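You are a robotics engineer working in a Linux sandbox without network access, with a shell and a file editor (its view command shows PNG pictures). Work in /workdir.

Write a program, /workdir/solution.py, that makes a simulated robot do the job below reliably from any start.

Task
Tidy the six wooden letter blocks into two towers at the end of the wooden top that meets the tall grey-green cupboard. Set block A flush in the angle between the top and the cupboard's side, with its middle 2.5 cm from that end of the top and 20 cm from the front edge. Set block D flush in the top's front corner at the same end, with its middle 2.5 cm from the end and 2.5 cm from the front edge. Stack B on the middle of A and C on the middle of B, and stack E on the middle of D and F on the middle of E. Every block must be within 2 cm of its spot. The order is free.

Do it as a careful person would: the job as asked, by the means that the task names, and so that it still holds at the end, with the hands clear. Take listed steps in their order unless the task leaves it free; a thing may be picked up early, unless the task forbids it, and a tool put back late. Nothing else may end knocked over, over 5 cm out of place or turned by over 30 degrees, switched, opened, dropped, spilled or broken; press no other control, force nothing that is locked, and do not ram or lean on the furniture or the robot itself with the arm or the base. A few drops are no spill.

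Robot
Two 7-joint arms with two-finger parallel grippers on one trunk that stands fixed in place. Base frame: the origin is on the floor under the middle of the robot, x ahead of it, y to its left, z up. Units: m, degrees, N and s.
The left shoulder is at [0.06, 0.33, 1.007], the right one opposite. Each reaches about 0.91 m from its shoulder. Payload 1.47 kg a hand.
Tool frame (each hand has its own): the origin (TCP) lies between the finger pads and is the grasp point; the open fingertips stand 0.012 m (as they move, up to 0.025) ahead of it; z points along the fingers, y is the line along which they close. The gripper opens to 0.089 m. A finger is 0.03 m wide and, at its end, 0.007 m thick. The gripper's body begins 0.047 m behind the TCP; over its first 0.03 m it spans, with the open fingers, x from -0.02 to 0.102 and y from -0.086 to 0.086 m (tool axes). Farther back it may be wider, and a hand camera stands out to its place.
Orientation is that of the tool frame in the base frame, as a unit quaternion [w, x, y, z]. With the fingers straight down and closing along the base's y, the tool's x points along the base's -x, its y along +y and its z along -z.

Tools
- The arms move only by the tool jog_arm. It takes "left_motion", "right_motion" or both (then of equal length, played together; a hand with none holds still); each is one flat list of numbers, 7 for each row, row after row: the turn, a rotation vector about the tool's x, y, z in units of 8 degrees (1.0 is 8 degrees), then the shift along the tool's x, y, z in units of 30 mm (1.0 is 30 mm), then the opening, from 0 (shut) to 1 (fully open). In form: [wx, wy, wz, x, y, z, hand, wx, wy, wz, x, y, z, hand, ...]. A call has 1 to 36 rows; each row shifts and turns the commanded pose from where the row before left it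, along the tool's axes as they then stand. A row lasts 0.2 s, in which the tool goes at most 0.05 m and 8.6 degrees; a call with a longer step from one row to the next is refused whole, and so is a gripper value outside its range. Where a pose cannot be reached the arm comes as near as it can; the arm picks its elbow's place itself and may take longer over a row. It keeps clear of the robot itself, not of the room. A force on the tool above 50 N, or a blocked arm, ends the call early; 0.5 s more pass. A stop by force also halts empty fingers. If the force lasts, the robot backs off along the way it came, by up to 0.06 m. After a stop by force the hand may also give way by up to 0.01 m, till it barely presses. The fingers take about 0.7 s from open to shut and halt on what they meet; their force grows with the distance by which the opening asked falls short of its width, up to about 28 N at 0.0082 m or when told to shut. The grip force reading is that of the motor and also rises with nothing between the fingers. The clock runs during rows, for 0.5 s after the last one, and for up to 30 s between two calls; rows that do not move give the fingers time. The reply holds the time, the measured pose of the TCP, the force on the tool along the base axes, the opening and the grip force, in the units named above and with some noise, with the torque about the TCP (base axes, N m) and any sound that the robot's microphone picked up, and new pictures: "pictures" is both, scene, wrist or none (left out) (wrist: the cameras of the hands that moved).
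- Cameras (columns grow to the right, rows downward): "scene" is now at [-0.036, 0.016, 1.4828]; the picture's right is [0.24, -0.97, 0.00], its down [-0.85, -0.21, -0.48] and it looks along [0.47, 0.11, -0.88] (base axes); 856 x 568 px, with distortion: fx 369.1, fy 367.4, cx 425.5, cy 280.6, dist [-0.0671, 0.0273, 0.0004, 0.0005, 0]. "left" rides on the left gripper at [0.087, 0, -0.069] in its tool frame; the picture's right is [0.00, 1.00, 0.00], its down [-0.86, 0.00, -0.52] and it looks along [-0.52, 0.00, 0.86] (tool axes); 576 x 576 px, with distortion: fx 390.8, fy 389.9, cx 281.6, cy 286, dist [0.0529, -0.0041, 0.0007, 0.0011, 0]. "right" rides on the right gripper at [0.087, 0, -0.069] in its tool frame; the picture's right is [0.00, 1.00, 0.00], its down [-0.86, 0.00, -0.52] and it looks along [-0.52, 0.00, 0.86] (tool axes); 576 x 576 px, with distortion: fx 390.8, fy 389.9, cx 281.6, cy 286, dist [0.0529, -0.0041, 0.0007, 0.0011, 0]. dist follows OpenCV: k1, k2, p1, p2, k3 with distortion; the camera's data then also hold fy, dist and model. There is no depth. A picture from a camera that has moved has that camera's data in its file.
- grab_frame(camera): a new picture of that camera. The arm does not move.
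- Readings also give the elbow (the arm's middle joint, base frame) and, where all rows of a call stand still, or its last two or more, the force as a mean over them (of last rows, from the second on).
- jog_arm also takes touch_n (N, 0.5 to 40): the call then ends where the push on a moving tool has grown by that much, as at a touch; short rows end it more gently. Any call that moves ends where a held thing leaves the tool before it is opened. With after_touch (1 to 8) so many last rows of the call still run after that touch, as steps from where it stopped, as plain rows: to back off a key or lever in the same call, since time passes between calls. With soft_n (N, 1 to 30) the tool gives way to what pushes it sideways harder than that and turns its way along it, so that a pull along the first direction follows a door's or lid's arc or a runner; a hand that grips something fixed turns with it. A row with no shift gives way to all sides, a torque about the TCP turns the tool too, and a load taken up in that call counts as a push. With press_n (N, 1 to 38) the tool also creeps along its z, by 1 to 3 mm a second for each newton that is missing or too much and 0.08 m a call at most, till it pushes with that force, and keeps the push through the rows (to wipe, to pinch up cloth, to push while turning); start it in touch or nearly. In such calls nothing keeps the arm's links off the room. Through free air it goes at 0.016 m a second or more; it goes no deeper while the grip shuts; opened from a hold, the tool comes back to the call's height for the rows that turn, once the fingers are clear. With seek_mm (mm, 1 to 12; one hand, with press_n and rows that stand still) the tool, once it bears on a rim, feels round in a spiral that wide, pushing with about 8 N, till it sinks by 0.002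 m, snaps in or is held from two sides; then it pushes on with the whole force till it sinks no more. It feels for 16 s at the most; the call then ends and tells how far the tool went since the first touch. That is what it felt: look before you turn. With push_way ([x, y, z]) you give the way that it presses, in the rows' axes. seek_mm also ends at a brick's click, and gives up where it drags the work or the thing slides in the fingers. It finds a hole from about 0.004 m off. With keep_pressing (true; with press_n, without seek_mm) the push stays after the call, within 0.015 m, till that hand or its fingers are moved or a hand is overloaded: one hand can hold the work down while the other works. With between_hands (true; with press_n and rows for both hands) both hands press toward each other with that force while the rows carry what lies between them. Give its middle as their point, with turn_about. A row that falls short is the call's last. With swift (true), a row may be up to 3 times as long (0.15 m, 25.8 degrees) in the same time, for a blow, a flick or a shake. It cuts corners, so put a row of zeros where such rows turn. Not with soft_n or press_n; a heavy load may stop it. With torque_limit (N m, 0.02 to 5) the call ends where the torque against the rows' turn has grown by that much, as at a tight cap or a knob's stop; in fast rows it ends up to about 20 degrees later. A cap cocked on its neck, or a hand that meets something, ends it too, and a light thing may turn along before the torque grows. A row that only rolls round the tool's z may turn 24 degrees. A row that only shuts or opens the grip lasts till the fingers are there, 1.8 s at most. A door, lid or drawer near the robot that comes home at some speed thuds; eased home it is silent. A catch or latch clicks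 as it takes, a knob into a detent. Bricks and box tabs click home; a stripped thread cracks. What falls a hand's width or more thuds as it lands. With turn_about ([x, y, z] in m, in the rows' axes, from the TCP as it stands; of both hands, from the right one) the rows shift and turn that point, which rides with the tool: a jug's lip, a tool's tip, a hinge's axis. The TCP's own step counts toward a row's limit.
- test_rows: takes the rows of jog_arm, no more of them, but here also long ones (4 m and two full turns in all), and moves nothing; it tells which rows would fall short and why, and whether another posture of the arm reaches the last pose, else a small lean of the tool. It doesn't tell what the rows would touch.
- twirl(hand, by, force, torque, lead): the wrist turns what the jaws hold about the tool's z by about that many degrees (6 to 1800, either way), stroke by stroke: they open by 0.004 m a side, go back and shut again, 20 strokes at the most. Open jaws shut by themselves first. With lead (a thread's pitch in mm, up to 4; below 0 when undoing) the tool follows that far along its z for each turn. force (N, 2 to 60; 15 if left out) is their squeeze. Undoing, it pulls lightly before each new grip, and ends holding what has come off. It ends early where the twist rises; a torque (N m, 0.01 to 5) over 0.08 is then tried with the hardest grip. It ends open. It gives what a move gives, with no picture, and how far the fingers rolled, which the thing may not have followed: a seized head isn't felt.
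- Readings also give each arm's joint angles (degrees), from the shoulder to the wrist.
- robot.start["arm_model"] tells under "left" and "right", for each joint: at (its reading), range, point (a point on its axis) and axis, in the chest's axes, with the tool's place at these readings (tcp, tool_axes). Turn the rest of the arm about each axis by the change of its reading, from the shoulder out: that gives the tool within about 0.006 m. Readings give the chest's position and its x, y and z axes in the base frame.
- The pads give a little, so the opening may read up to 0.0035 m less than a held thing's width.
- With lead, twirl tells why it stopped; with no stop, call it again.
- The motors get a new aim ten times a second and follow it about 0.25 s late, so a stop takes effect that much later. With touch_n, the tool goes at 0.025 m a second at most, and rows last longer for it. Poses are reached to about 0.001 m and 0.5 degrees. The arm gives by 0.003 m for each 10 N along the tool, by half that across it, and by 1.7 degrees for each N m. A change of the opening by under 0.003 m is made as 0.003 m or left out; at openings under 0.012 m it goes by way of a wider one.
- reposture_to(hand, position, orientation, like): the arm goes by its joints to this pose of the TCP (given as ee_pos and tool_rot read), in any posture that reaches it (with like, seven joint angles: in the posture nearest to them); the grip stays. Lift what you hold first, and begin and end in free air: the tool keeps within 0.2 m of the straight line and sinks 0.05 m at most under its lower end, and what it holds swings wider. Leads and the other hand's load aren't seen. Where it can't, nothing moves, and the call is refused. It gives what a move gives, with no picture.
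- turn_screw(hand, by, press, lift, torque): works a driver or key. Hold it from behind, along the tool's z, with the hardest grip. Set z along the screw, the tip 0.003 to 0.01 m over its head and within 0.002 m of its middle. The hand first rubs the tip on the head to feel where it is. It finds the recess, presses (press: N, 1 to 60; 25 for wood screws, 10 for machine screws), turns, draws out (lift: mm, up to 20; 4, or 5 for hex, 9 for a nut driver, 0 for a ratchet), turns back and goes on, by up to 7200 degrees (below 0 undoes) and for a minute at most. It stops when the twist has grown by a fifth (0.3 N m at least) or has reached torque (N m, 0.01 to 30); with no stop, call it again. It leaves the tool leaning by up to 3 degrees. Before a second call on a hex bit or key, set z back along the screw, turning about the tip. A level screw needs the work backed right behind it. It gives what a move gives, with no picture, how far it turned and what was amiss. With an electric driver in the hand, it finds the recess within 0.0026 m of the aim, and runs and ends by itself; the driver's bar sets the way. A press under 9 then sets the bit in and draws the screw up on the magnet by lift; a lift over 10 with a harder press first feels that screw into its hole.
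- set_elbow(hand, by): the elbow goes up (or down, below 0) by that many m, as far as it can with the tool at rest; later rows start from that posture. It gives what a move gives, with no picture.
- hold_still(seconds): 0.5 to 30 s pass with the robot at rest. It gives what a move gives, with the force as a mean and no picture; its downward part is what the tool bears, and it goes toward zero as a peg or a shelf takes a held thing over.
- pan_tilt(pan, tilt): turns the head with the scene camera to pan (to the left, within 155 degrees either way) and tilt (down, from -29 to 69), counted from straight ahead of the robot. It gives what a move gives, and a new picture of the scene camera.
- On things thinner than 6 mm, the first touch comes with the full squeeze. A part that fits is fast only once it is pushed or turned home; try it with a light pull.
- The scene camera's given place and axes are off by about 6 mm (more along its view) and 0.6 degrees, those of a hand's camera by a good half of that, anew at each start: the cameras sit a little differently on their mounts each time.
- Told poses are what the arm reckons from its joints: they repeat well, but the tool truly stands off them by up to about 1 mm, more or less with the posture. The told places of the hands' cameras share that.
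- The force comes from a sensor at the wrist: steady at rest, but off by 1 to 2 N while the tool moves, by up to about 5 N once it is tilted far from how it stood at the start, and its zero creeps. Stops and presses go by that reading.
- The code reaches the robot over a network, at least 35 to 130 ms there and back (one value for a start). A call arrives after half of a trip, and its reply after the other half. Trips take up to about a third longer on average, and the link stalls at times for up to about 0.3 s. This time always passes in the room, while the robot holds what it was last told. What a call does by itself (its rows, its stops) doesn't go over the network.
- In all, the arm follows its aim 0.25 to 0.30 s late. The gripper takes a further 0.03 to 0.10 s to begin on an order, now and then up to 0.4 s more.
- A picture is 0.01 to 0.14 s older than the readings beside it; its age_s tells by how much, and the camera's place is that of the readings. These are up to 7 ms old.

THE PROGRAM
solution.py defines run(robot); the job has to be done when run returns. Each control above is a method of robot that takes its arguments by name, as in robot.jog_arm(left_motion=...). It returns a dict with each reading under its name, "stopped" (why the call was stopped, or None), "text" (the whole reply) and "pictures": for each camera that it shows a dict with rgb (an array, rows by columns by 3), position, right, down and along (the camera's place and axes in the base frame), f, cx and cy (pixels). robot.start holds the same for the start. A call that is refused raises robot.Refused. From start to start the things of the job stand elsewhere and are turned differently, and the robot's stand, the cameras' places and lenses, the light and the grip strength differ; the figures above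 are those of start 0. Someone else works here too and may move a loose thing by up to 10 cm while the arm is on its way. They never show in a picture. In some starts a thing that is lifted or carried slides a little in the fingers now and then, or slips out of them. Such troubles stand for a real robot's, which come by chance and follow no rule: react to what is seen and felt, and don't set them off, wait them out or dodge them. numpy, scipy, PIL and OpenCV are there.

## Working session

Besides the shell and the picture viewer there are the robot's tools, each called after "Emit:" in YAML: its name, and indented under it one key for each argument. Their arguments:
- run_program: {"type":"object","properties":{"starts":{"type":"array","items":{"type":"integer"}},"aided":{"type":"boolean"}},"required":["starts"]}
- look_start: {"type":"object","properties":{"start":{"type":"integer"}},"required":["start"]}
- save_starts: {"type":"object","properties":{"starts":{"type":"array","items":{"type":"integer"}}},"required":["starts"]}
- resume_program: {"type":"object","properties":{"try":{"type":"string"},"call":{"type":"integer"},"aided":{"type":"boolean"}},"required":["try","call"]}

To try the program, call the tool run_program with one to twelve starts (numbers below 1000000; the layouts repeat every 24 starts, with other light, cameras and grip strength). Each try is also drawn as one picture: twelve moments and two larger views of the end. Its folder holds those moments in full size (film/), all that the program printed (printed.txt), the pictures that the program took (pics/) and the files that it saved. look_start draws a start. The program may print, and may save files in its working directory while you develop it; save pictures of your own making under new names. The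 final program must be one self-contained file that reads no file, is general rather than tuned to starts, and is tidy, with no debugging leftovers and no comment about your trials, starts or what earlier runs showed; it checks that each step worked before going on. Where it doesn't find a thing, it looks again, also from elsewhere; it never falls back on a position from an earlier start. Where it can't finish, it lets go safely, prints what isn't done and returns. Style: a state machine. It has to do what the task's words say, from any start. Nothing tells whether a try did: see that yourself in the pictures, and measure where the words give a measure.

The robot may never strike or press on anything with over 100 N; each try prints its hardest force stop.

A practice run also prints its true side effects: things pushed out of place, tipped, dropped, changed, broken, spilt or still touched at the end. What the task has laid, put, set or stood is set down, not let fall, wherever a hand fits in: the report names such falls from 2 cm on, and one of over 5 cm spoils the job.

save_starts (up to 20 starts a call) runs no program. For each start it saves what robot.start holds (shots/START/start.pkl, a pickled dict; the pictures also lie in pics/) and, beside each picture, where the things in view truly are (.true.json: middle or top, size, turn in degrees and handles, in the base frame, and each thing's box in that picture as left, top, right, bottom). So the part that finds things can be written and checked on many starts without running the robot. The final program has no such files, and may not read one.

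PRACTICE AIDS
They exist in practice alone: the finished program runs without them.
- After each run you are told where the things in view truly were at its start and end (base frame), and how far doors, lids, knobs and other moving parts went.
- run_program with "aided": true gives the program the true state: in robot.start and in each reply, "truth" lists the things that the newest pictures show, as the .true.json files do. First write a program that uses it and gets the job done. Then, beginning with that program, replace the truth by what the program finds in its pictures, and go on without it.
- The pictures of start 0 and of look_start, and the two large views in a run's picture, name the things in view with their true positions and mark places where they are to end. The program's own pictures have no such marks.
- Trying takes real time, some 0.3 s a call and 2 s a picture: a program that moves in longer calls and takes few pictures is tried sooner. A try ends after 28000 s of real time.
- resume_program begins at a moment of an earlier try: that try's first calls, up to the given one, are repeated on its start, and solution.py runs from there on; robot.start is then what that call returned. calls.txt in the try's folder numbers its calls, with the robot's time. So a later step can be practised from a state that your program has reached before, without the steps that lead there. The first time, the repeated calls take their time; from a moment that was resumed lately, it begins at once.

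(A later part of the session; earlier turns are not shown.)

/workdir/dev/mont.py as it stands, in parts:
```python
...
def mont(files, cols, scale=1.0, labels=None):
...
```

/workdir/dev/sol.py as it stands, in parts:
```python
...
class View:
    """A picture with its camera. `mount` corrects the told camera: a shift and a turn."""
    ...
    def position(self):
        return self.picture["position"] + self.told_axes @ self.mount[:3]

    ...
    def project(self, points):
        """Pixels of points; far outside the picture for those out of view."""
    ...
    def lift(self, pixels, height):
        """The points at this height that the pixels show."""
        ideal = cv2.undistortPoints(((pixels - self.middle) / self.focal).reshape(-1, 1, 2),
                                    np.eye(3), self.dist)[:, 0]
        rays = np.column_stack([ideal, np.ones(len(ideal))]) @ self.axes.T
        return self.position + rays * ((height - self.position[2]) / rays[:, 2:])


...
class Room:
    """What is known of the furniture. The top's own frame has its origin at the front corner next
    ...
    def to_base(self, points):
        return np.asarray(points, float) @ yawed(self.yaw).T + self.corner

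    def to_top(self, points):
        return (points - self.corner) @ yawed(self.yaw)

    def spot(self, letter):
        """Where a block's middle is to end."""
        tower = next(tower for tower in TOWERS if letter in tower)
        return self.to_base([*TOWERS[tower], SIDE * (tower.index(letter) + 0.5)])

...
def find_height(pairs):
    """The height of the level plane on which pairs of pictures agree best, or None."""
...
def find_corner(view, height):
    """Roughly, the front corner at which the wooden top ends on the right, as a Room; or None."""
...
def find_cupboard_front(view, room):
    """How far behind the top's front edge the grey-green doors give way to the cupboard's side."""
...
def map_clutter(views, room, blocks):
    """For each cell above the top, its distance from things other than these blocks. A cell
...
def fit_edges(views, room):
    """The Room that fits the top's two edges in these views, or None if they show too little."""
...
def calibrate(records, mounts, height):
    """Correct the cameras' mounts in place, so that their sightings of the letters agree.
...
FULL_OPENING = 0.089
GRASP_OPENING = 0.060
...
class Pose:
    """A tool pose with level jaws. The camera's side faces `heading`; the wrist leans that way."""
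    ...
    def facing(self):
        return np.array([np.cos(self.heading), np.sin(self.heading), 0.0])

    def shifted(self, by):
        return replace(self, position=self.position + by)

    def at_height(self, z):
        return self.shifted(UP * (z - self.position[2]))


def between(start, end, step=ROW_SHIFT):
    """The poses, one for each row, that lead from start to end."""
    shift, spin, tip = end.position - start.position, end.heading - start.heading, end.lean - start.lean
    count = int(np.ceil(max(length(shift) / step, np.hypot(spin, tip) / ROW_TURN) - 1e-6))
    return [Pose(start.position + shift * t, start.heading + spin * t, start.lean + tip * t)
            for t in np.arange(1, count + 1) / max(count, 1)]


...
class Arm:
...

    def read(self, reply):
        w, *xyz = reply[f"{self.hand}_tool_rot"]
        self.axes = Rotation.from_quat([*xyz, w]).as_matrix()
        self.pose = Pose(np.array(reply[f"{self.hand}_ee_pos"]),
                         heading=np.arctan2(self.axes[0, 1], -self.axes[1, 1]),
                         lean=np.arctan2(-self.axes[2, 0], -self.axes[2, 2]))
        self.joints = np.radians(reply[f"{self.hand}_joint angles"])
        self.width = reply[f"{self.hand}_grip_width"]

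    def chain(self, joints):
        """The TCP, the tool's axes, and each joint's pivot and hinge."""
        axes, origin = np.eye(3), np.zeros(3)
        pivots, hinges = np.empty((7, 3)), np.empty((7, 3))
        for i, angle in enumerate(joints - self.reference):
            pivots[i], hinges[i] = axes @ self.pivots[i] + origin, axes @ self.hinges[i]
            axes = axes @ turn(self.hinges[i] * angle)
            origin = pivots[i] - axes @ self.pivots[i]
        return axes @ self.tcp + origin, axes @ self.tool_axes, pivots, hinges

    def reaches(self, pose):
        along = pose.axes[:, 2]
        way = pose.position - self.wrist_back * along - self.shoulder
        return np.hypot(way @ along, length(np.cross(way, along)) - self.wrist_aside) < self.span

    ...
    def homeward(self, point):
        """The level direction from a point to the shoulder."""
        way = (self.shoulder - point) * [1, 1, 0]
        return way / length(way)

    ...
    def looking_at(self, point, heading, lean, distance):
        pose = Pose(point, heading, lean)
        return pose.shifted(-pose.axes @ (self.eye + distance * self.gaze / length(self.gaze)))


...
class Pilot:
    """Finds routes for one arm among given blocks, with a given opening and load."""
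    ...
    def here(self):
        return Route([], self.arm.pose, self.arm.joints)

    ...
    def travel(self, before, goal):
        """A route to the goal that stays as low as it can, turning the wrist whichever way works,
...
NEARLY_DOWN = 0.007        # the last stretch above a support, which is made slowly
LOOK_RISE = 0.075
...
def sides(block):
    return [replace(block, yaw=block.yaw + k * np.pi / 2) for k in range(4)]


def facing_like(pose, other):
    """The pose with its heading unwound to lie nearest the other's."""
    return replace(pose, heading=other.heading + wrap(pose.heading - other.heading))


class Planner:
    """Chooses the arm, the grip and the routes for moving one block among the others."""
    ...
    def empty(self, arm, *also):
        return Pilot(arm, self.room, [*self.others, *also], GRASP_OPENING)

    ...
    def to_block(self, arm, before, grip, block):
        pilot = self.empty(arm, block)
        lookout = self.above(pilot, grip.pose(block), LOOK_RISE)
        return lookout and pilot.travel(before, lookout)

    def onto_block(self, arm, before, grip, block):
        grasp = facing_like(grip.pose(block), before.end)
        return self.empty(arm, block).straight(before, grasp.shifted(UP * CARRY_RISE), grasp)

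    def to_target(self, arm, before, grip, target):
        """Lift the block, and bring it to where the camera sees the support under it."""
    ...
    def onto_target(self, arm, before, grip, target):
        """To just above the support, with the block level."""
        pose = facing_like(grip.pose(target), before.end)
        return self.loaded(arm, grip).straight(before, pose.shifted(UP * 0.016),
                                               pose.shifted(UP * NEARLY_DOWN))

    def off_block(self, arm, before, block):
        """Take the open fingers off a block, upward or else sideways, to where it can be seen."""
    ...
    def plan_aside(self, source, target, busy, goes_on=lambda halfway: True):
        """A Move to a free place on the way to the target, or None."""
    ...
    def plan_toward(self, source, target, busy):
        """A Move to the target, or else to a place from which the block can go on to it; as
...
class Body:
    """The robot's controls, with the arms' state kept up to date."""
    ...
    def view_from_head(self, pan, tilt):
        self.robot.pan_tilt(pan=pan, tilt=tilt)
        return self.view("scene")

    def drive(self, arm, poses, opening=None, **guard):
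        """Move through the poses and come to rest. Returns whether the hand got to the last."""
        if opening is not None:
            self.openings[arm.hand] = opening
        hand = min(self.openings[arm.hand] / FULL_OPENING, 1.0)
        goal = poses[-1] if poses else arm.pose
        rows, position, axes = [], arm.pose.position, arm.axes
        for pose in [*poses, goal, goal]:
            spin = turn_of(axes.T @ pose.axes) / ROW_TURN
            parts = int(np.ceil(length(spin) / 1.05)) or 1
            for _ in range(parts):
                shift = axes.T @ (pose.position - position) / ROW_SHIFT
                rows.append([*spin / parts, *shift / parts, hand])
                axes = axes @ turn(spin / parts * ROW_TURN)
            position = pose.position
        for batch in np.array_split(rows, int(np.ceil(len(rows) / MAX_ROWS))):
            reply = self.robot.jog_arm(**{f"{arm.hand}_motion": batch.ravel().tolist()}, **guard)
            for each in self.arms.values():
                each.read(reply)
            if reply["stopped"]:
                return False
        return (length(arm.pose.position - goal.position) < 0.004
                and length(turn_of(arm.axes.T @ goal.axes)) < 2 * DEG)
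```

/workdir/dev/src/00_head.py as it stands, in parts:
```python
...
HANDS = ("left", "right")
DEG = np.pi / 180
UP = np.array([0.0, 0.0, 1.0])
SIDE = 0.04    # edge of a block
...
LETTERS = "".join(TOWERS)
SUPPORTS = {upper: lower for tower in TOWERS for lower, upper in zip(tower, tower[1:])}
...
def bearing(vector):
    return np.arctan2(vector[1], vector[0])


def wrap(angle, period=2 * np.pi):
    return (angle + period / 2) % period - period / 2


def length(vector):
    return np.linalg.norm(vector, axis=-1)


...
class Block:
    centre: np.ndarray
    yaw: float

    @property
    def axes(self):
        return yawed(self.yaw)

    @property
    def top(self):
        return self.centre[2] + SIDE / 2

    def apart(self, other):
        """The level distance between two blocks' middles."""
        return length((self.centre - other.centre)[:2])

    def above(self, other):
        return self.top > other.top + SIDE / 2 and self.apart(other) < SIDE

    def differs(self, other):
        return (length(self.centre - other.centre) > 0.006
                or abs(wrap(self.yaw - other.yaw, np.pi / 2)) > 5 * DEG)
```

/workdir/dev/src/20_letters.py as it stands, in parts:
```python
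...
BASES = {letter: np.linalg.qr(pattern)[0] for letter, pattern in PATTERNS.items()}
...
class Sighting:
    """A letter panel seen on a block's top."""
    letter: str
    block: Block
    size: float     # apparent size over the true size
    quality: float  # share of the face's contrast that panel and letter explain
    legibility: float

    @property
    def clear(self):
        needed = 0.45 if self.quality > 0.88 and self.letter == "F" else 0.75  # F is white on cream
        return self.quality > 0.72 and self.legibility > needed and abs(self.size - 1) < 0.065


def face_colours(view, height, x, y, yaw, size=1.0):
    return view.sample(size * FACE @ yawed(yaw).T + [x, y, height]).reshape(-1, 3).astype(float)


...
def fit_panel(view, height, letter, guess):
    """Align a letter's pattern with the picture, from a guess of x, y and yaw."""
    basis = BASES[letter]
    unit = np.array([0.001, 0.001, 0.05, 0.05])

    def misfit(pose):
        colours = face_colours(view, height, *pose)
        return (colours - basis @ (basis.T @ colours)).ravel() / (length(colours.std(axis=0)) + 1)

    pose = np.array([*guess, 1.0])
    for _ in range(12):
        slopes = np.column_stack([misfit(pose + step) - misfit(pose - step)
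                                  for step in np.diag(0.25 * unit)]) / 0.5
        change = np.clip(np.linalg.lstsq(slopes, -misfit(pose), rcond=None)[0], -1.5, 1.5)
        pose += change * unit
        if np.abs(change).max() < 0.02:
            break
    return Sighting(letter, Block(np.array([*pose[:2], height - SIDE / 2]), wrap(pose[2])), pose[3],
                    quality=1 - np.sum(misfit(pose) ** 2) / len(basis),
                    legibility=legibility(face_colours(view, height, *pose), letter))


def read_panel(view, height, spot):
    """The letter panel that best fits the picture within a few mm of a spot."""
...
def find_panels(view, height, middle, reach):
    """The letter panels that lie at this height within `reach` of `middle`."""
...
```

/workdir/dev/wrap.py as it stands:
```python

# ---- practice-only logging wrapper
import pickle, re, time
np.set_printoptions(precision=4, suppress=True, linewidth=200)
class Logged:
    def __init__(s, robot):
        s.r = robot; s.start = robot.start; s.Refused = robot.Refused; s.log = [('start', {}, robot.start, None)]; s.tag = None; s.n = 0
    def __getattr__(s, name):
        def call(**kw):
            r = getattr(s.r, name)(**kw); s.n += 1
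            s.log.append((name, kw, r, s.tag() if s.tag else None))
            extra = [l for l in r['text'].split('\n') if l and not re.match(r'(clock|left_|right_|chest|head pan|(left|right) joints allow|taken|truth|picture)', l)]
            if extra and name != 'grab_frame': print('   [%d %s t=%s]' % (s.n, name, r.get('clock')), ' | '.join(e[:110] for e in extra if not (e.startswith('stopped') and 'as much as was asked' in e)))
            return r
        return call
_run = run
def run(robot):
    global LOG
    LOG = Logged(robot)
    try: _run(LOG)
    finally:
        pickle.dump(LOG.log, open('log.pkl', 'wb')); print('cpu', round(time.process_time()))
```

```bash
cd /workdir && cat > dev/src/70_job.py <<'E'
# ---------------------------------------------------------------------------- the job

TOLERANCE = 0.008     # a block farther than this from its target is set again
MOVES_PER_BLOCK = 14  # grasps tried on one block before it is left
LOOK_HEIGHT = 0.17    # least height of a hand over the top while it looks around
PLAY_AREA = (0.17, 0.30, 0.0), 0.33  # middle and reach, on the top, of where blocks are sought


class State(Enum):
    FIND_TOP = auto()  # the top's height and corner, roughly
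    SURVEY = auto()    # cameras, edges, blocks and other things, closely
    CHOOSE = auto()    # the next block, and how to move it
    APPROACH = auto()  # go above the block and look again
    GRASP = auto()
    CARRY = auto()
    SET_DOWN = auto()
    CHECK = auto()     # see where the block has come to stand
    SEARCH = auto()    # look around for blocks whose place isn't known
    REVIEW = auto()    # look at the finished towers
    FINISH = auto()    # let go, clear the hands and report
    END = auto()


class Job:
    """The state machine. Each state is the method of that name, which returns the next state."""

    def __init__(self, robot):
        self.robot, self.body = robot, Body(robot)
        self.arms = list(self.body.arms.values())
        self.room = None
        self.blocks = {}        # where the blocks are believed to be
        self.settled = set()    # blocks that the hand has set down, and not lost since
        self.abandoned = {}     # blocks that are left, with the reason
        self.tries = Counter()  # moves begun, by block
        self.failed = []        # moves that didn't work out
        self.move = None
        self.busy = None        # the arm that is away from its parking place

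    def run(self):
        state = State.FIND_TOP
        while state is not State.END:
            state = getattr(self, state.name.lower())()

    # What is known.

    def target(self, letter):
        if letter in SUPPORTS:
            return Block(self.blocks[SUPPORTS[letter]].centre + UP * SIDE, self.room.yaw)
        return Block(self.room.spot(letter), self.room.yaw)

    def ready_for(self, letter):
        return letter not in SUPPORTS or self.in_place(SUPPORTS[letter])

    def in_place(self, letter):
        return (letter in self.blocks and letter in self.settled and self.ready_for(letter)
                and length(self.blocks[letter].centre - self.target(letter).centre) < TOLERANCE)

    def forget(self, letter):
        self.blocks.pop(letter, None)
        self.settled.discard(letter)

    def planner(self, letter):
        return Planner(self.arms, self.room, self.blocks, letter, self.failed)

    def observe(self, view, focus="", levels=(0,)):
        """Take in the letters that a picture shows. Blocks in `focus` are measured anew, others
        only if they have moved. Returns the letters seen and those that have moved."""
        middle, reach = self.room.to_base(PLAY_AREA[0]), PLAY_AREA[1]
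        sightings = [sighting for level in levels for sighting in
                     find_panels(view, self.room.height + SIDE * (level + 1), middle, reach)]
        sightings += [read_panel(view, block.top, block.centre[:2]) for block in self.blocks.values()]
        seen = {sighting.letter: sighting.block for sighting in sightings if sighting and sighting.clear}
        moved = {letter for letter, block in seen.items()
                 if letter not in self.blocks or block.differs(self.blocks[letter])}
        for letter, block in seen.items():
            if letter in moved or letter in focus:
                self.blocks[letter] = block
        for letter, block in list(self.blocks.items()):
            if letter not in seen and any(block.above(lower) for lower in seen.values()):
                self.forget(letter)
        return set(seen), moved

    # Getting about with an empty hand.

    def parking_pose(self, arm, height):
        place = np.array([*arm.shoulder[:2] + [0.22, np.copysign(0.12, arm.shoulder[1])], height + 0.22])
        roll = np.clip(arm.roll(arm.pose.position, arm.pose.heading), -145 * DEG, 145 * DEG)
        return Pose(place, bearing(place - arm.shoulder) + roll)

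    def pilot(self, arm):
        return Pilot(arm, self.room, self.blocks.values(), self.body.openings[arm.hand])

    def park(self):
        """Take the busy arm out of the other's way and raise its elbow. Returns whether it got there."""
        arm = self.busy
        if arm:
            pilot = self.pilot(arm)
            route = pilot.travel(pilot.here(), self.parking_pose(arm, self.room.height))
            if not (route and self.body.drive(arm, route.poses)):
                return False
            self.body.raise_elbow(arm)
        self.busy = None
        return True

    def engage(self, arm):
        """Make this arm the busy one, if the other can be parked."""
        if arm is self.busy or self.park():
            self.busy = arm
        return arm is self.busy

    def look_at(self, arm, point, roll, distance=0.27):
        """A picture of a point, or of as near it as this arm gets with that roll; or None."""
        if not self.engage(arm):
            return None
        pilot = Pilot(arm, self.room, self.blocks.values(), FULL_OPENING)
        heading, lean = bearing(point - arm.shoulder) + roll, -28 * DEG * np.cos(roll)
        for back in np.arange(0, 0.3, 0.03):
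            pose = arm.looking_at(point + back * arm.homeward(point), heading, lean, distance)
            pose = pose.at_height(max(pose.position[2], self.room.height + LOOK_HEIGHT))
            route = pilot.travel(pilot.here(), pose)
            if route:
                self.body.drive(arm, route.poses, FULL_OPENING)
                return self.body.view(arm.hand)
        return None

    def look_around(self, arm, point):
        """Pictures of a point from four sides."""
        side = np.copysign(1, arm.roll(arm.pose.position, arm.pose.heading))
        views = (self.look_at(arm, point, side * roll * DEG) for roll in (135, 45, -45, -135))
        return filter(None, views)

    # The states.

    def find_top(self):
        body, pairs, height = self.body, [], None
        views = {arm.hand: body.view(arm.hand, self.robot.start) for arm in self.arms}
        for shift in ([-0.07, 0, 0], [0, 0.05, 0.03], [0.07, 0, 0.03]):
            for arm in self.arms:
                body.drive(arm, between(arm.pose, arm.pose.shifted(np.array(shift))))
                pairs.append((views[arm.hand], body.view(arm.hand)))
                views[arm.hand] = pairs[-1][1]
            height = find_height(pairs)
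            if height:
                break
        else:
            return State.FINISH
        for arm in self.arms:
            body.drive(arm, between(arm.pose, facing_like(self.parking_pose(arm, height), arm.pose)))
            body.raise_elbow(arm)
        for pan, tilt in ((0, 48), (-15, 42), (15, 55)):
            self.overview = body.view_from_head(pan, tilt)
            self.room = find_corner(self.overview, height)
            front = self.room and find_cupboard_front(self.overview, self.room)
            if front is not None:
                self.room.cupboard_front = front
                return State.SURVEY
        return State.SURVEY if self.room else State.FINISH

    def survey(self):
        room, views, records = self.room, [], []
        middle, reach = room.to_base(PLAY_AREA[0]), PLAY_AREA[1]
        for offset in ([0, 0, 0], [-0.04, -0.08, 0], [0.04, 0.06, 0]):
            for arm in self.arms[::-1]:
                new = list(self.look_around(arm, room.to_base(np.add([0.15, 0.33, SIDE], offset))))
                if arm.hand == "right":
                    new += filter(None, [self.look_at(arm, room.to_base([0.08, 0.12, 0]), -45 * DEG)])
                records += [(view, sighting) for view in new
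                            for sighting in find_panels(view, room.height + SIDE, middle, reach)]
                views += new
            if any(sum(view.camera == hand for view, _ in records) < 8 for hand in HANDS):
                continue
            height, misfit = calibrate(records, {hand: self.body.mounts[hand] for hand in HANDS}, room.height)
            edges = fit_edges(views, Room([*room.corner[:2], height], room.yaw))
            if edges and misfit < 1.5:
                break
        else:
            self.room = None
            return State.FINISH
        edges.cupboard_front = room.cupboard_front + edges.to_top(room.corner)[0]
        self.room = edges
        for view, sighting in records:
            again = read_panel(view, height + SIDE, view.lift(sighting.pixel[None], height + SIDE)[0, :2])
            if again and again.clear:
                self.blocks[again.letter] = again.block
        self.room.gaps = map_clutter([self.overview, *views], self.room, self.blocks.values())
        return State.CHOOSE

    def choose(self):
        wanted = [letter for letter in LETTERS if letter not in self.abandoned]
        if any(letter not in self.blocks for letter in wanted):
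            return State.SEARCH
        letter = next((l for l in wanted if self.ready_for(l) and not self.in_place(l)), None)
        if letter is None:
            return State.REVIEW
        self.tries[letter] += 1
        if self.tries[letter] > MOVES_PER_BLOCK:
            self.abandoned[letter] = "it could not be brought to its spot"
            return State.CHOOSE
        self.move = self.plan_for(letter)
        if self.move:
            return State.APPROACH
        if self.busy or self.failed:
            self.park()
            self.failed.clear()
        else:
            self.abandoned[letter] = "there is no safe way to move it"
        return State.CHOOSE

    def plan_for(self, letter):
        """The next move for a block: its own, or one that makes room for it."""
        source, target = self.blocks[letter], self.target(letter)
        others = {name: block for name, block in self.blocks.items()
                  if name != letter and not self.in_place(name)}
        in_the_way = [name for name, block in others.items()
                      if block.above(source) or block.apart(target) < 1.5 * SIDE]
        move = None if in_the_way else self.planner(letter).plan_toward(source, target, self.busy)
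        near = [name for name, block in others.items()
                if min(block.apart(source), block.apart(target)) < 3 * SIDE]
        for name in sorted(in_the_way or near, key=lambda name: others[name].apart(source)):
            if not move and not any(block.above(others[name]) for block in self.blocks.values()):
                move = self.planner(name).plan_aside(others[name], others[name], self.busy)
        return move

    def approach(self):
        move, arm = self.move, self.move.arm
        planner = self.planner(move.letter)
        route = self.engage(arm) and planner.to_block(arm, planner.empty(arm).here(), move.grip, move.source)
        if not (route and self.body.drive(arm, route.poses, GRASP_OPENING)):
            self.failed.append(move)
            return State.CHOOSE
        seen, moved = self.observe(self.body.view(arm.hand), focus=move.letter)
        if move.letter not in seen:
            self.failed.append(move)
            self.forget(move.letter)
            return State.SEARCH
        if moved:
            return State.CHOOSE
        move.source = self.blocks[move.letter].facing(move.source.yaw)
        return State.GRASP

    def grasp(self):
        move, arm = self.move, self.move.arm
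        planner, lookout = self.planner(move.letter), arm.pose
        route = planner.onto_block(arm, planner.empty(arm).here(), move.grip, move.source)
        if route and self.body.drive(arm, route.poses, touch_n=4):
            self.body.drive(arm, [], 0.0)
            if arm.holds_block:
                self.settled.discard(move.letter)
                self.body.view(arm.hand)
                return State.CARRY
            self.body.drive(arm, [], GRASP_OPENING)
        if route:
            self.rise(arm, lookout.position[2])
        self.failed.append(move)
        return self.recheck(move.letter)

    def rise(self, arm, z):
        """Go straight up to a height, or as far as the arm reaches."""
        poses = between(arm.pose, arm.pose.at_height(max(z, arm.pose.position[2])), step=0.015)
        self.body.drive(arm, list(itertools.takewhile(arm.reaches, poses)))

    def recheck(self, letter):
        """After a mishap: the block's place counts as known only if the hand's camera shows it."""
        seen, _ = self.observe(self.body.view(self.busy.hand), focus=letter)
        if letter not in seen:
            self.forget(letter)
        return State.CHOOSE

    def carry(self):
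        move, arm = self.move, self.move.arm
        planner = self.planner(move.letter)
        route = planner.to_target(arm, planner.empty(arm).here(), move.grip, move.target)
        if route and self.body.drive(arm, route.poses) and arm.holds_block:
            return State.SET_DOWN
        return self.mishap()

    def mishap(self):
        move, arm = self.move, self.move.arm
        print("MISHAP", move.letter, arm.width)
        if arm.holds_block:
            return State.FINISH
        self.forget(move.letter)
        self.body.drive(arm, [], GRASP_OPENING)
        self.rise(arm, self.room.height + LOOK_HEIGHT)
        return self.recheck(move.letter)

    def set_down(self):
        move, arm = self.move, self.move.arm
        view = self.body.view(arm.hand)
        support = next((name for name, block in self.blocks.items()
                        if name != move.letter and move.target.above(block)), None)
        if support:
            block = self.blocks[support]
            sighting = read_panel(view, block.top, block.centre[:2])
            print("SUPPORT", support, sighting and (sighting.letter, sighting.clear, (sighting.block.centre - block.centre) * 1000))
        planner = self.planner(move.letter)
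        route = planner.onto_target(arm, planner.empty(arm).here(), move.grip, move.target)
        if not route:
            return self.mishap()
        rest = route.end.shifted(-UP * NEARLY_DOWN)
        if self.body.drive(arm, route.poses, touch_n=4):
            self.body.drive(arm, between(arm.pose, rest.shifted(-UP * 0.005), step=0.0015), touch_n=2.5)
        print("TOUCH", (arm.pose.position - rest.position) * 1000)
        if not arm.holds_block:
            return self.mishap()
        self.body.drive(arm, [], GRASP_OPENING)
        self.blocks[move.letter] = move.target
        self.settled.add(move.letter)
        return State.CHECK

    def check(self):
        move, arm = self.move, self.move.arm
        planner = self.planner(move.letter)
        route = planner.off_block(arm, planner.empty(arm).here(), move.target)
        if route:
            self.body.drive(arm, route.poses)
        else:
            self.rise(arm, arm.pose.position[2] + LOOK_RISE)
        return self.recheck(move.letter)

    def search(self):
        missing = [l for l in LETTERS if l not in self.blocks and l not in self.abandoned]
        arms = sorted(self.arms, key=lambda arm: arm is not self.busy)
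        for place in ([0.12, 0.15, SIDE], [0.15, 0.36, SIDE]):
            for arm in arms:
                for view in self.look_around(arm, self.room.to_base(place)):
                    self.observe(view, levels=(0, 1, 2))
                    if all(letter in self.blocks for letter in missing):
                        return State.CHOOSE
        self.abandoned.update({l: "it was not found" for l in missing if l not in self.blocks})
        return State.CHOOSE

    def review(self):
        return State.FINISH

    def finish(self):
        if self.room:
            self.park()
        undone = [l for l in LETTERS if not (self.room and self.in_place(l))]
        print("Not done:" if undone else "Both towers stand.", undone, self.abandoned)
        return State.END


def run(robot):
    Job(robot).run()
E
python3 - <<'E'
p='/workdir/dev/src/00_head.py'; s=open(p).read()
s=s.replace('''    def differs(self''','''    def facing(self, heading):
        """The same block, with its yaw taken from the side that faces most nearly this way."""
        return Block(self.centre, heading + wrap(self.yaw - heading, np.pi / 2))

    def differs(self''')
open(p,'w').write(s)
p='/workdir/dev/src/20_letters.py'; s=open(p).read()
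s=s.replace('''    block: Block
    size''','''    block: Block
    pixel: np.ndarray
    size''')
s=s.replace('''    return Sighting(letter, Block(np.array([*pose[:2], height - SIDE / 2]), wrap(pose[2])), pose[3],
''','''    middle = np.array([*pose[:2], height])
    return Sighting(letter, Block(middle - UP * SIDE / 2, wrap(pose[2])), view.project(middle), pose[3],
''')
open(p,'w').write(s)
p='/workdir/dev/src/50_arm.py'; s=open(p).read()
s=s.replace('''    def chain(self''','''    @property
    def holds_block(self):
        return SIDE - 0.0045 < self.width < SIDE + 0.003

    def chain(self''')
open(p,'w').write(s)
p='/workdir/dev/src/60_hands.py'; s=open(p).read()
s=s.replace('''    def drive(self''','''    def read(self, reply):
        for arm in self.arms.values():
            arm.read(reply)

    def raise_elbow(self, arm):
        self.read(self.robot.set_elbow(hand=arm.hand, by=0.15))

    def drive(self''')
s=s.replace('''            for each in self.arms.values():
                each.read(reply)
''','''            self.read(reply)
''')
open(p,'w').write(s)
E
cat > dev/trace.py <<'E'

# ---- practice-only trace
def _trace():
    def wrapstate(name):
        f = getattr(Job, name)
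        def g(self):
            LOG.tag = lambda: dict(state=name, move=self.move and (self.move.letter, self.move.arm.hand, self.move.grip.lean, self.move.grip.offset.copy(), self.move.source.centre.copy(), self.move.source.yaw, self.move.target.centre.copy(), self.move.target.yaw),
                                   blocks={k: (b.centre.copy(), b.yaw) for k, b in self.blocks.items()}, mounts={k: v.copy() for k, v in self.body.mounts.items()},
                                   room=self.room and (self.room.corner.copy(), self.room.yaw, self.room.cupboard_front))
            nxt = f(self)
            m = self.move
            if name == 'choose' and nxt is State.APPROACH:
                print('%d %s:%s l%d h%d>%d to %s' % (LOG.n, m.letter, m.arm.hand[0], round(m.grip.lean / DEG), round(wrap(m.source.yaw) / DEG), round(wrap(m.target.yaw) / DEG), m.target.centre.round(3)))
            elif name == 'survey' and self.room:
                print('room', self.room.corner, round(self.room.yaw / DEG, 2), round(self.room.cupboard_front, 3), ''.join(sorted(self.blocks)))
            elif (name, nxt.name) not in (('find_top', 'SURVEY'), ('approach', 'GRASP'), ('grasp', 'CARRY'), ('carry', 'SET_DOWN'), ('set_down', 'CHECK'), ('check', 'CHOOSE')):
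                print('%d %s>%s' % (LOG.n, name, nxt.name))
            return nxt
        setattr(Job, name, g)
    for s in State:
        if hasattr(Job, s.name.lower()): wrapstate(s.name.lower())
_trace()
E
cat > dev/mk.sh <<'E'
#!/bin/bash
cd /workdir; bash dev/build.sh; cat dev/sol.py "$@" dev/trace.py dev/wrap.py > solution.py; python3 -m py_compile solution.py
E
bash dev/mk.sh
```

```text
(no output)
```

Emit:
run_program:
  starts: [0]
  aided: true

```text
start 0: the program ran to its end; ended at 1016 s after 286 calls; force stops 0; side effects: none; picture: runs/007_start0/film.png
truly, at the start (base frame, m): letter block middle [0.55, 0.247, 0.87], turned 90.0 degrees; letter block middle [0.55, 0.067, 0.87], turned 90.0 degrees; letter block middle [0.429, 0.074, 0.87], turned -12.0 degrees; letter block middle [0.43, 0.247, 0.87], turned 90.0 degrees; letter block middle [0.542, 0.138, 0.87], turned 111.0 degrees; letter block middle [0.428, 0.159, 0.87], turned -123.0 degrees; used nappy middle [0.46, 0.4, 0.877]; linen cupboard door middle [0.488, -0.434, 1.07], turned to 0.0 degrees (shut 0.0, open 100.0); wipes warmer lid middle [0.739, 0.11, 0.959], turned to -0.0 degrees (shut 0.0, open 105.0); baby scale tare button middle [0.544, 0.53, 0.877], slid to -0.0 (shut 0.0, open 0.002); wipes warmer power button middle [0.661, 0.18, 0.87], slid to -0.0 (shut 0.0, open 0.002); fresh nappy middle [0.45, 0.58, 0.861]; wipes warmer middle [0.737, 0.11, 0.901], turned -90.0 degrees
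truly, at the end (base frame, m): letter block middle [0.573, -0.047, 0.87], turned 90.0 degrees; letter block middle [0.55, 0.067, 0.87], turned 90.0 degrees; letter block middle [0.429, 0.074, 0.87], turned -12.0 degrees; letter block middle [0.378, -0.152, 0.87], turned 90.0 degrees; letter block middle [0.379, -0.152, 0.91], turned 90.0 degrees; letter block middle [0.379, -0.15, 0.95], turned -90.0 degrees; linen cupboard door middle [0.488, -0.434, 1.07], turned to 0.0 degrees (shut 0.0, open 100.0); used nappy middle [0.46, 0.4, 0.877]; fresh nappy middle [0.45, 0.58, 0.861]; baby scale tare button middle [0.544, 0.53, 0.877], slid to -0.0 (shut 0.0, open 0.002); folded bath towel middle [0.674, -0.332, 1.032], turned -90.0 degrees; bath thermometer middle [0.44, 0.786, 0.862], turned 90.0 degrees; folded bath towel middle [0.677, -0.329, 0.97], turned -89.0 degrees; folded bath towel middle [0.677, -0.333, 0.908], turned -91.0 degrees
truly, parts that move: linen cupboard door turns from 0 (shut) to 100 (open) degrees: 0 at the start, 0 to 0 on the way, 0 at the end; wipes warmer lid turns from 0 (shut) to 105 (open) degrees: -0 at the start, -0 to -0 on the way, -0 at the end; baby scale tare button slides from 0 (shut) to 2 (open) mm: -0 at the start, -0 to -0 on the way, -0 at the end; wipes warmer power button slides from 0 (shut) to 2 (open) mm: -0 at the start, -0 to -0 on the way, -0 at the end; bath thermometer power button slides from 0 (shut) to 2 (open) mm: -0 at the start, -0 to -0 on the way, -0 at the end; cleaning cupboard door turns from 0 (shut) to 100 (open) degrees: 0 at the start, 0 to 0 on the way, 0 at the end
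[ 0.574 -0.047  0.87 ]
   [107 jog_arm t=375.4] 
TOUCH [0.3819 0.1274 0.6077]
110 choose>SEARCH
110 search>CHOOSE
110 D:l l0 h-179>180 to [ 0.378 -0.152  0.87 ]
   [119 jog_arm t=412.9] 
TOUCH [0.6053 0.1114 0.1077]
122 E:l l0 h-69>-90 to [ 0.379 -0.152  0.91 ]
SUPPORT D ('D', np.False_, array([-0.5835,  0.6443,  0.    ]))
   [131 jog_arm t=438.6] 
TOUCH [ 0.3836 -0.5111 -0.2923]
134 choose>SEARCH
142 search>CHOOSE
142 E:l l0 h90>90 to [ 0.379 -0.152  0.91 ]
144 approach>SEARCH
146 search>CHOOSE
146 E:l l0 h-90>-90 to [ 0.379 -0.152  0.91 ]
149 approach>SEARCH
157 search>CHOOSE
157 E:l l13 h89>90 to [ 0.379 -0.152  0.91 ]
SUPPORT D ('D', np.False_, array([-0.7131, -0.0408,  0.    ]))
   [166 jog_arm t=554.8] 
TOUCH [ 0.0775 -0.1904  0.5364]
169 F:l l0 h-123>180 to [ 0.379 -0.152  0.95 ]
171 approach>SEARCH
   [181 set_elbow t=606.6] left hand out of reach, approached as far as the arm can: row 1
189 search>CHOOSE
189 F:r l0 h-33>-90 to [ 0.379 -0.152  0.95 ]
191 approach>SEARCH
193 search>CHOOSE
193 F:r l0 h147>90 to [ 0.379 -0.152  0.95 ]
196 approach>SEARCH
202 search>CHOOSE
202 F:r l0 h-121>-90 to [ 0.379 -0.152  0.95 ]
204 approach>SEARCH
206 search>CHOOSE
206 F:r l0 h57>90 to [ 0.379 -0.152  0.95 ]
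209 approach>SEARCH
215 search>CHOOSE
215 F:l l0 h-32>-90 to [ 0.379 -0.152  0.95 ]
   [217 set_elbow t=755.1] right hand out of reach, approached as far as the arm can: row 1
219 approach>SEARCH
223 search>CHOOSE
223 F:l l0 h147>90 to [ 0.379 -0.152  0.95 ]
225 approach>SEARCH
231 search>CHOOSE
231 F:l l0 h57>90 to [ 0.379 -0.152  0.95 ]
SUPPORT D None
   [240 jog_arm t=837.4] 
TOUCH [-0.6668 -0.3401  0.6077]
243 choose>SEARCH
   [253 set_elbow t=879.0] left hand out of reach, approached as far as the arm can: row 1
256 search>CHOOSE
256 F:l l0 h90>90 to [ 0.379 -0.152  0.95 ]
256 approach>CHOOSE
256 F:l l0 h180>180 to [ 0.379 -0.152  0.95 ]
256 approach>CHOOSE
256 F:l l0 h-90>-90 to [ 0.379 -0.152  0.95 ]
256 approach>CHOOSE
256 F:l l13 h90>90 to [ 0.379 -0.152  0.95 ]
256 approach>CHOOSE
256 F:l l13 h180>180 to [ 0.379 -0.152  0.95 ]
256 approach>CHOOSE
256 F:r l40 h90>90 to [ 0.379 -0.152  0.95 ]
258 approach>SEARCH
   [276 set_elbow t=980.0] right hand out of reach, approached as far as the arm can: row 1
284 search>CHOOSE
284 choose>REVIEW
284 review>FINISH
   [286 set_elbow t=1015.6] left hand out of reach, approached as far as the arm can: row 1
Not done: ['A', 'B', 'C', 'F'] {'A': 'it was not found', 'F': 'it was not found'}
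286 finish>END
cpu 420
```

```bash
cd /workdir && head -c 2500 runs/007_start0/printed.txt; cat > dev/lg.py <<'E'
import sys,pickle; sys.path.insert(0,'/workdir/dev')
from sol import *; from mont import mont
np.set_printoptions(precision=4, suppress=True, linewidth=200)
def load(run): return pickle.load(open(f'/workdir/runs/{run}/log.pkl','rb'))
def pics(log,states=None):
    last=log[0][2]
    for i,(n,k,r,t) in enumerate(log):
        if 'left_ee_pos' in r: last=r
        if n=='grab_frame' and (states is None or t['state'] in states):
            c=k['camera']; yield i,t,View(c,r['pictures'][c],t['mounts'][c]),r,last
def truth(r): return [x for x in r.get('truth',[]) if x['name']=='letter block']
def bgr(v): return v.rgb[...,::-1].astype(np.uint8).copy()
E
OMP_NUM_THREADS=1 python3 - <<'E'
import sys; sys.path.insert(0,'dev')
from lg import *
log=load('007_start0')
P=list(pics(log,('approach','grasp','set_down','check')))
print([(i,t['state']) for i,t,*_ in P])
print(truth(P[0][3])[0])
P=P[:20]
cv2.imwrite('dev/m1.png',mont([bgr(v) for i,t,v,*_ in P],5,0.55,[f"{i} {t['state']} {t['move'][0]}" for i,t,*_ in P]))
E
```

```text
   [6 set_elbow t=7.7] left hand out of reach, approached as far as the arm can: row 1
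   [8 set_elbow t=12.7] right hand out of reach, approached as far as the arm can: row 1
   [22 set_elbow t=47.8] right hand out of reach, approached as far as the arm can: row 1
room [ 0.3534 -0.1765  0.8502] -0.12 0.111 ABCDEF
30 A:l l40 h91>90 to [ 0.553 -0.152  0.87 ]
32 approach>SEARCH
38 search>CHOOSE
38 A:l l33 h90>90 to [ 0.553 -0.152  0.87 ]
40 approach>SEARCH
46 search>CHOOSE
46 A:l l26 h93>90 to [ 0.553 -0.152  0.87 ]
48 approach>SEARCH
54 search>CHOOSE
54 A:l l0 h91>90 to [ 0.574 -0.047  0.87 ]
56 approach>SEARCH
62 search>CHOOSE
62 A:l l0 h-89>-90 to [ 0.574 -0.047  0.87 ]
64 approach>SEARCH
68 search>CHOOSE
68 A:l l13 h90>90 to [ 0.574 -0.047  0.87 ]
70 approach>SEARCH
92 search>CHOOSE
92 A:l l13 h-90>180 to [ 0.574 -0.047  0.87 ]
94 approach>SEARCH
98 search>CHOOSE
98 A:l l0 h-180>180 to [ 0.574 -0.047  0.87 ]
   [107 jog_arm t=375.4] 
TOUCH [0.3819 0.1274 0.6077]
110 choose>SEARCH
110 search>CHOOSE
110 D:l l0 h-179>180 to [ 0.378 -0.152  0.87 ]
   [119 jog_arm t=412.9] 
TOUCH [0.6053 0.1114 0.1077]
122 E:l l0 h-69>-90 to [ 0.379 -0.152  0.91 ]
SUPPORT D ('D', np.False_, array([-0.5835,  0.6443,  0.    ]))
   [131 jog_arm t=438.6] 
TOUCH [ 0.3836 -0.5111 -0.2923]
134 choose>SEARCH
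142 search>CHOOSE
142 E:l l0 h90>90 to [ 0.379 -0.152  0.91 ]
144 approach>SEARCH
146 search>CHOOSE
146 E:l l0 h-90>-90 to [ 0.379 -0.152  0.91 ]
149 approach>SEARCH
157 search>CHOOSE
157 E:l l13 h89>90 to [ 0.379 -0.152  0.91 ]
SUPPORT D ('D', np.False_, array([-0.7131, -0.0408,  0.    ]))
   [166 jog_arm t=554.8] 
TOUCH [ 0.0775 -0.1904  0.5364]
169 F:l l0 h-123>180 to [ 0.379 -0.152  0.95 ]
171 approach>SEARCH
   [181 set_elbow t=606.6] left hand out of reach, approached as far as the arm can: row 1
189 search>CHOOSE
189 F:r l0 h-33>-90 to [ 0.379 -0.152  0.95 ]
191 approach>SEARCH
193 search>CHOOSE
193 F:r l0 h147>90 to [ 0.379 -0.152  0.95 ]
196 approach>SEARCH
202 search>CHOOSE
202 F:r l0 h-121>-90 to [ 0.379 -0.152  0.95 ]
204 approach>SEARCH
206 search>CHOOSE
206 F:r l0 h57>90 to [ 0.379 -0.152  0.95 ]
209 approach>SEARCH
215 search>CHOOSE
215 F:l l0 h-32>-90 to [ 0.379 -0.152  0.95 ]
   [217 set_elbow t=755.1] right hand out of reach, approached as far as the arm can: row 1
219 approach>SEARCH
223 search>CHOOSE
223 F:l l0 h147>90 to [ 0.379 -0.152  0.95 ]
225 approach>SEARCH
231 search>CHOOSE
231 F:l l0 h57>90 to [ 0.379 -0.152  0.95 ]
SUPPORT D None
   [240 jog_arm t=83[(32, 'approach'), (40, 'approach'), (48, 'approach'), (56, 'approach'), (64, 'approach'), (70, 'approach'), (94, 'approach'), (100, 'approach'), (103, 'grasp'), (105, 'set_down'), (110, 'check'), (112, 'approach'), (115, 'grasp'), (117, 'set_down'), (122, 'check'), (124, 'approach'), (127, 'grasp'), (129, 'set_down'), (134, 'check'), (144, 'approach'), (149, 'approach'), (159, 'approach'), (162, 'grasp'), (164, 'set_down'), (169, 'check'), (171, 'approach'), (191, 'approach'), (196, 'approach'), (204, 'approach'), (209, 'approach'), (219, 'approach'), (225, 'approach'), (233, 'approach'), (236,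 'grasp'), (238, 'set_down'), (243, 'check'), (258, 'approach')]
{'name': 'letter block', 'centre': [0.55, 0.247, 0.87], 'size': [0.04, 0.04, 0.04], 'yaw': 90.0, 'tilt': 0, 'foot_top_z': [0.85, 0.89]}
```

View /workdir/dev/m1.png

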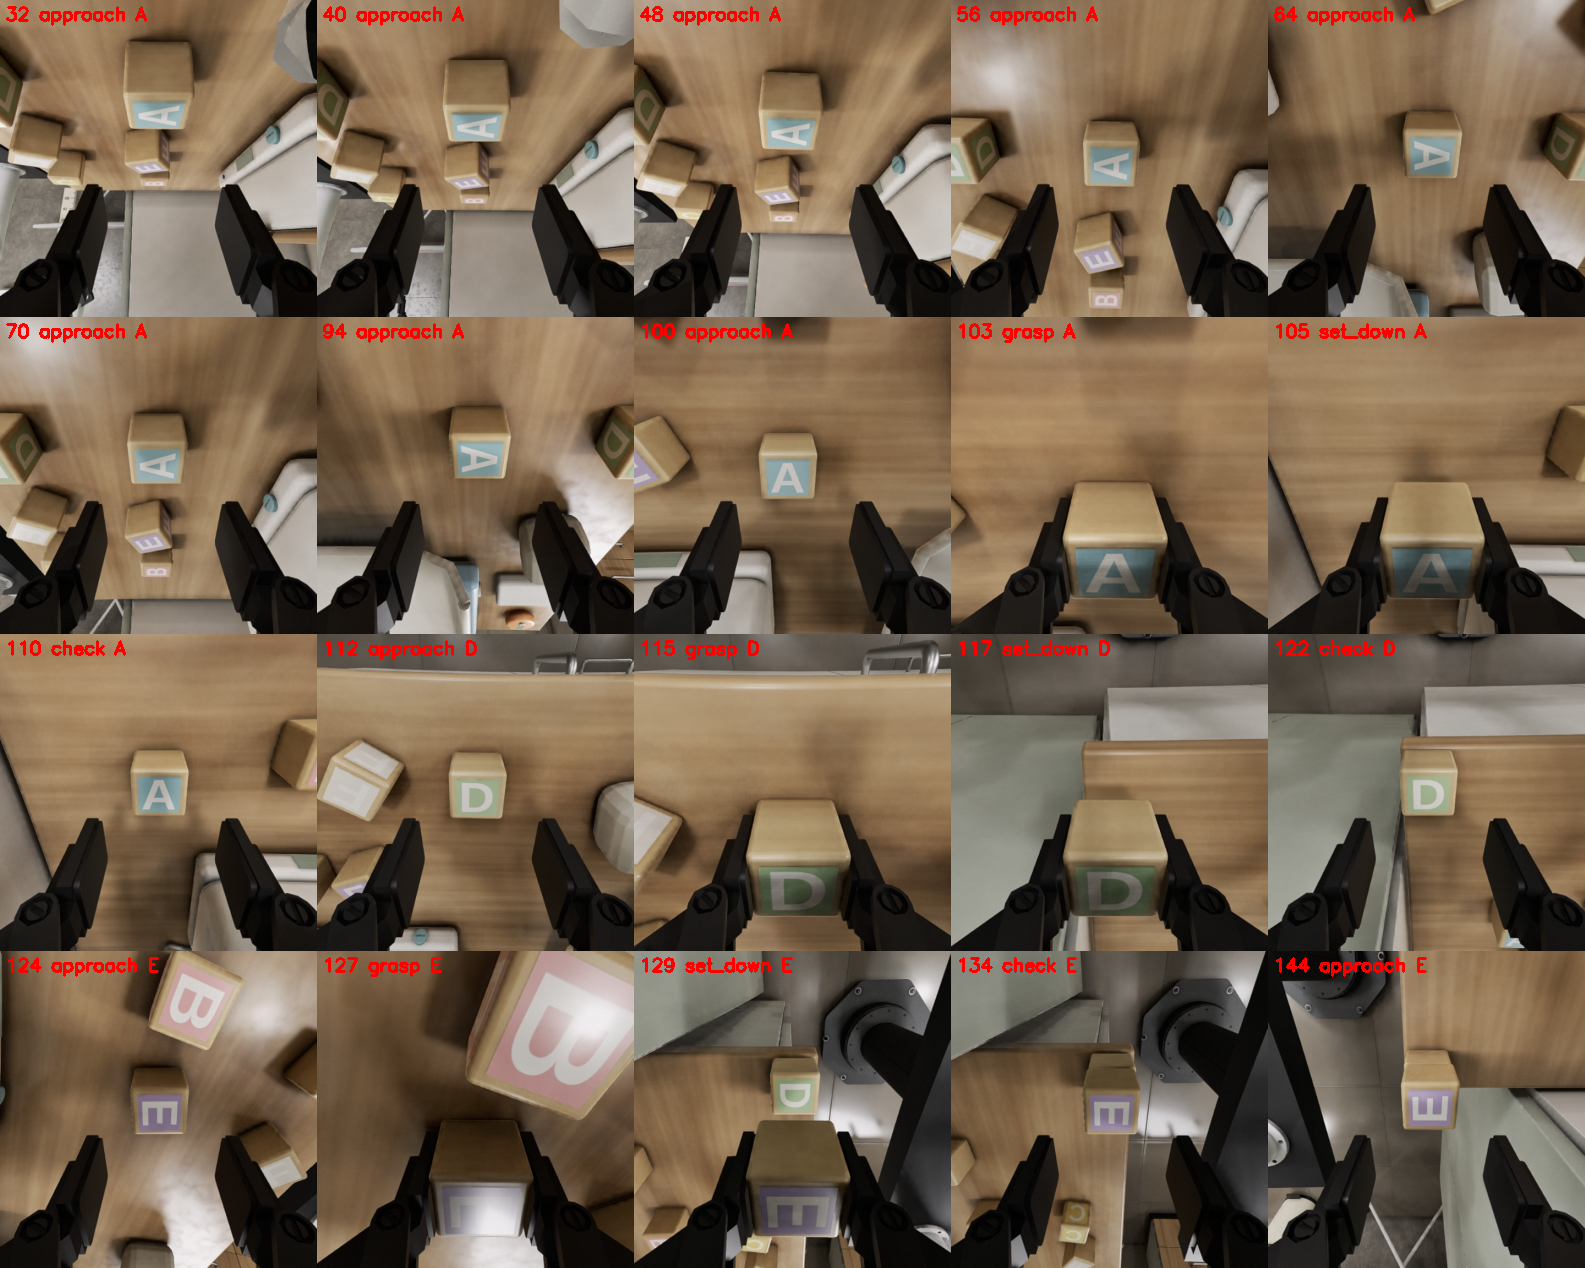

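```bash
cd /workdir && OMP_NUM_THREADS=1 python3 - <<'E'
import sys; sys.path.insert(0,'dev')
from lg import *
log=load('007_start0'); ims=[]
for i,t,v,r,last in pics(log,('approach','check')):
    m=t['move']; c=m[4] if t['state']=='approach' else m[6]
    s=read_panel(v,c[2]+.02,c[:2])
    print(i,m[0],s and (s.letter,round(s.size,3),round(s.quality,2),round(s.legibility,2),bool(s.clear),((s.block.centre-c)*1000).round(1)))
    if s:
        col=face_colours(v,c[2]+.02,*s.block.centre[:2],s.block.yaw,s.size); B=BASES[s.letter]
        fit=B@(B.T@col); ims.append(np.hstack([np.clip(x,0,255).reshape(37,37,3)[...,::-1].astype(np.uint8) for x in (col,fit,128+2*(col-fit))]))
cv2.imwrite('dev/m1.png',mont(ims,4,3))
E
```

```text
32 A ('A', np.float64(0.986), np.float64(0.6), np.float64(0.64), False, array([-1. , -0.9,  0. ]))
40 A ('A', np.float64(1.038), np.float64(0.57), np.float64(0.63), False, array([-0.1, -5.8,  0. ]))
48 A ('A', np.float64(1.019), np.float64(0.6), np.float64(0.59), False, array([-0.9, -5.2,  0. ]))
56 A ('A', np.float64(1.01), np.float64(0.56), np.float64(0.57), False, array([-1.3, -6. ,  0. ]))
64 A ('F', np.float64(1.071), np.float64(0.39), np.float64(0.52), False, array([-0.9, -6.2,  0. ]))
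70 A ('A', np.float64(1.003), np.float64(0.6), np.float64(0.58), False, array([-1.1, -5.9,  0. ]))
94 A ('A', np.float64(1.003), np.float64(0.58), np.float64(0.64), False, array([-1., -1.,  0.]))
100 A ('A', np.float64(0.996), np.float64(0.9), np.float64(0.92), True, array([-0.6, -5.1,  0. ]))
110 A ('A', np.float64(1.009), np.float64(0.69), np.float64(0.69), False, array([ 0.9, -0.7,  0. ]))
112 D ('D', np.float64(1.003), np.float64(0.89), np.float64(0.93), True, array([ 1.9, -1.5,  0. ]))
122 D ('D', np.float64(0.994), np.float64(0.85), np.float64(0.92), True, array([ 0.6, -0.4,  0. ]))
124 E ('E', np.float64(0.982), np.float64(0.8), np.float64(0.88), True, array([-0.3,  0.2,  0. ]))
134 E ('E', np.float64(1.039), np.float64(0.57), np.float64(0.68), False, array([1. , 1.5, 0. ]))
144 E ('E', np.float64(0.991), np.float64(0.66), np.float64(0.69), False, array([1.4, 2.3, 0. ]))
149 E ('B', np.float64(1.046), np.float64(0.57), np.float64(0.63), False, array([1.8, 4.9, 0. ]))
159 E ('E', np.float64(0.983), np.float64(0.76), np.float64(0.83), True, array([1.1, 2.9, 0. ]))
169 E ('E', np.float64(0.987), np.float64(0.79), np.float64(0.87), True, array([ 0.2, -0.3,  0. ]))
171 F ('B', np.float64(1.004), np.float64(0.83), np.float64(0.62), False, array([ 1.9, -0. ,  0. ]))
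191 F ('F', np.float64(1.011), np.float64(0.79), np.float64(0.49), False, array([-1.4,  1.8,  0. ]))
196 F ('A', np.float64(1.002), np.float64(0.77), np.float64(0.41), False, array([ 1.7, -1.2,  0. ]))
204 F ('B', np.float64(1.017), np.float64(0.78), np.float64(0.58), False, array([ 2.3, -1.7,  0. ]))
209 F ('B', np.float64(1.022), np.float64(0.81), np.float64(0.56), False, array([-0.8, -3.2,  0. ]))
219 F ('E', np.float64(1.049), np.float64(0.78), np.float64(0.46), False, array([ 0.9, -0.2,  0. ]))
225 F ('A', np.float64(1.003), np.float64(0.74), np.float64(0.4), False, array([ 1.5, -3.3,  0. ]))
233 F ('F', np.float64(1.008), np.float64(0.88), np.float64(0.72), True, array([ 0.6, -4.7,  0. ]))
243 F ('F', np.float64(1.007), np.float64(0.6), np.float64(0.29), False, array([-0.,  1.,  0.]))
258 F ('F', np.float64(1.024), np.float64(0.56), np.float64(0.38), False, array([-1.7, -2.2,  0. ]))
```

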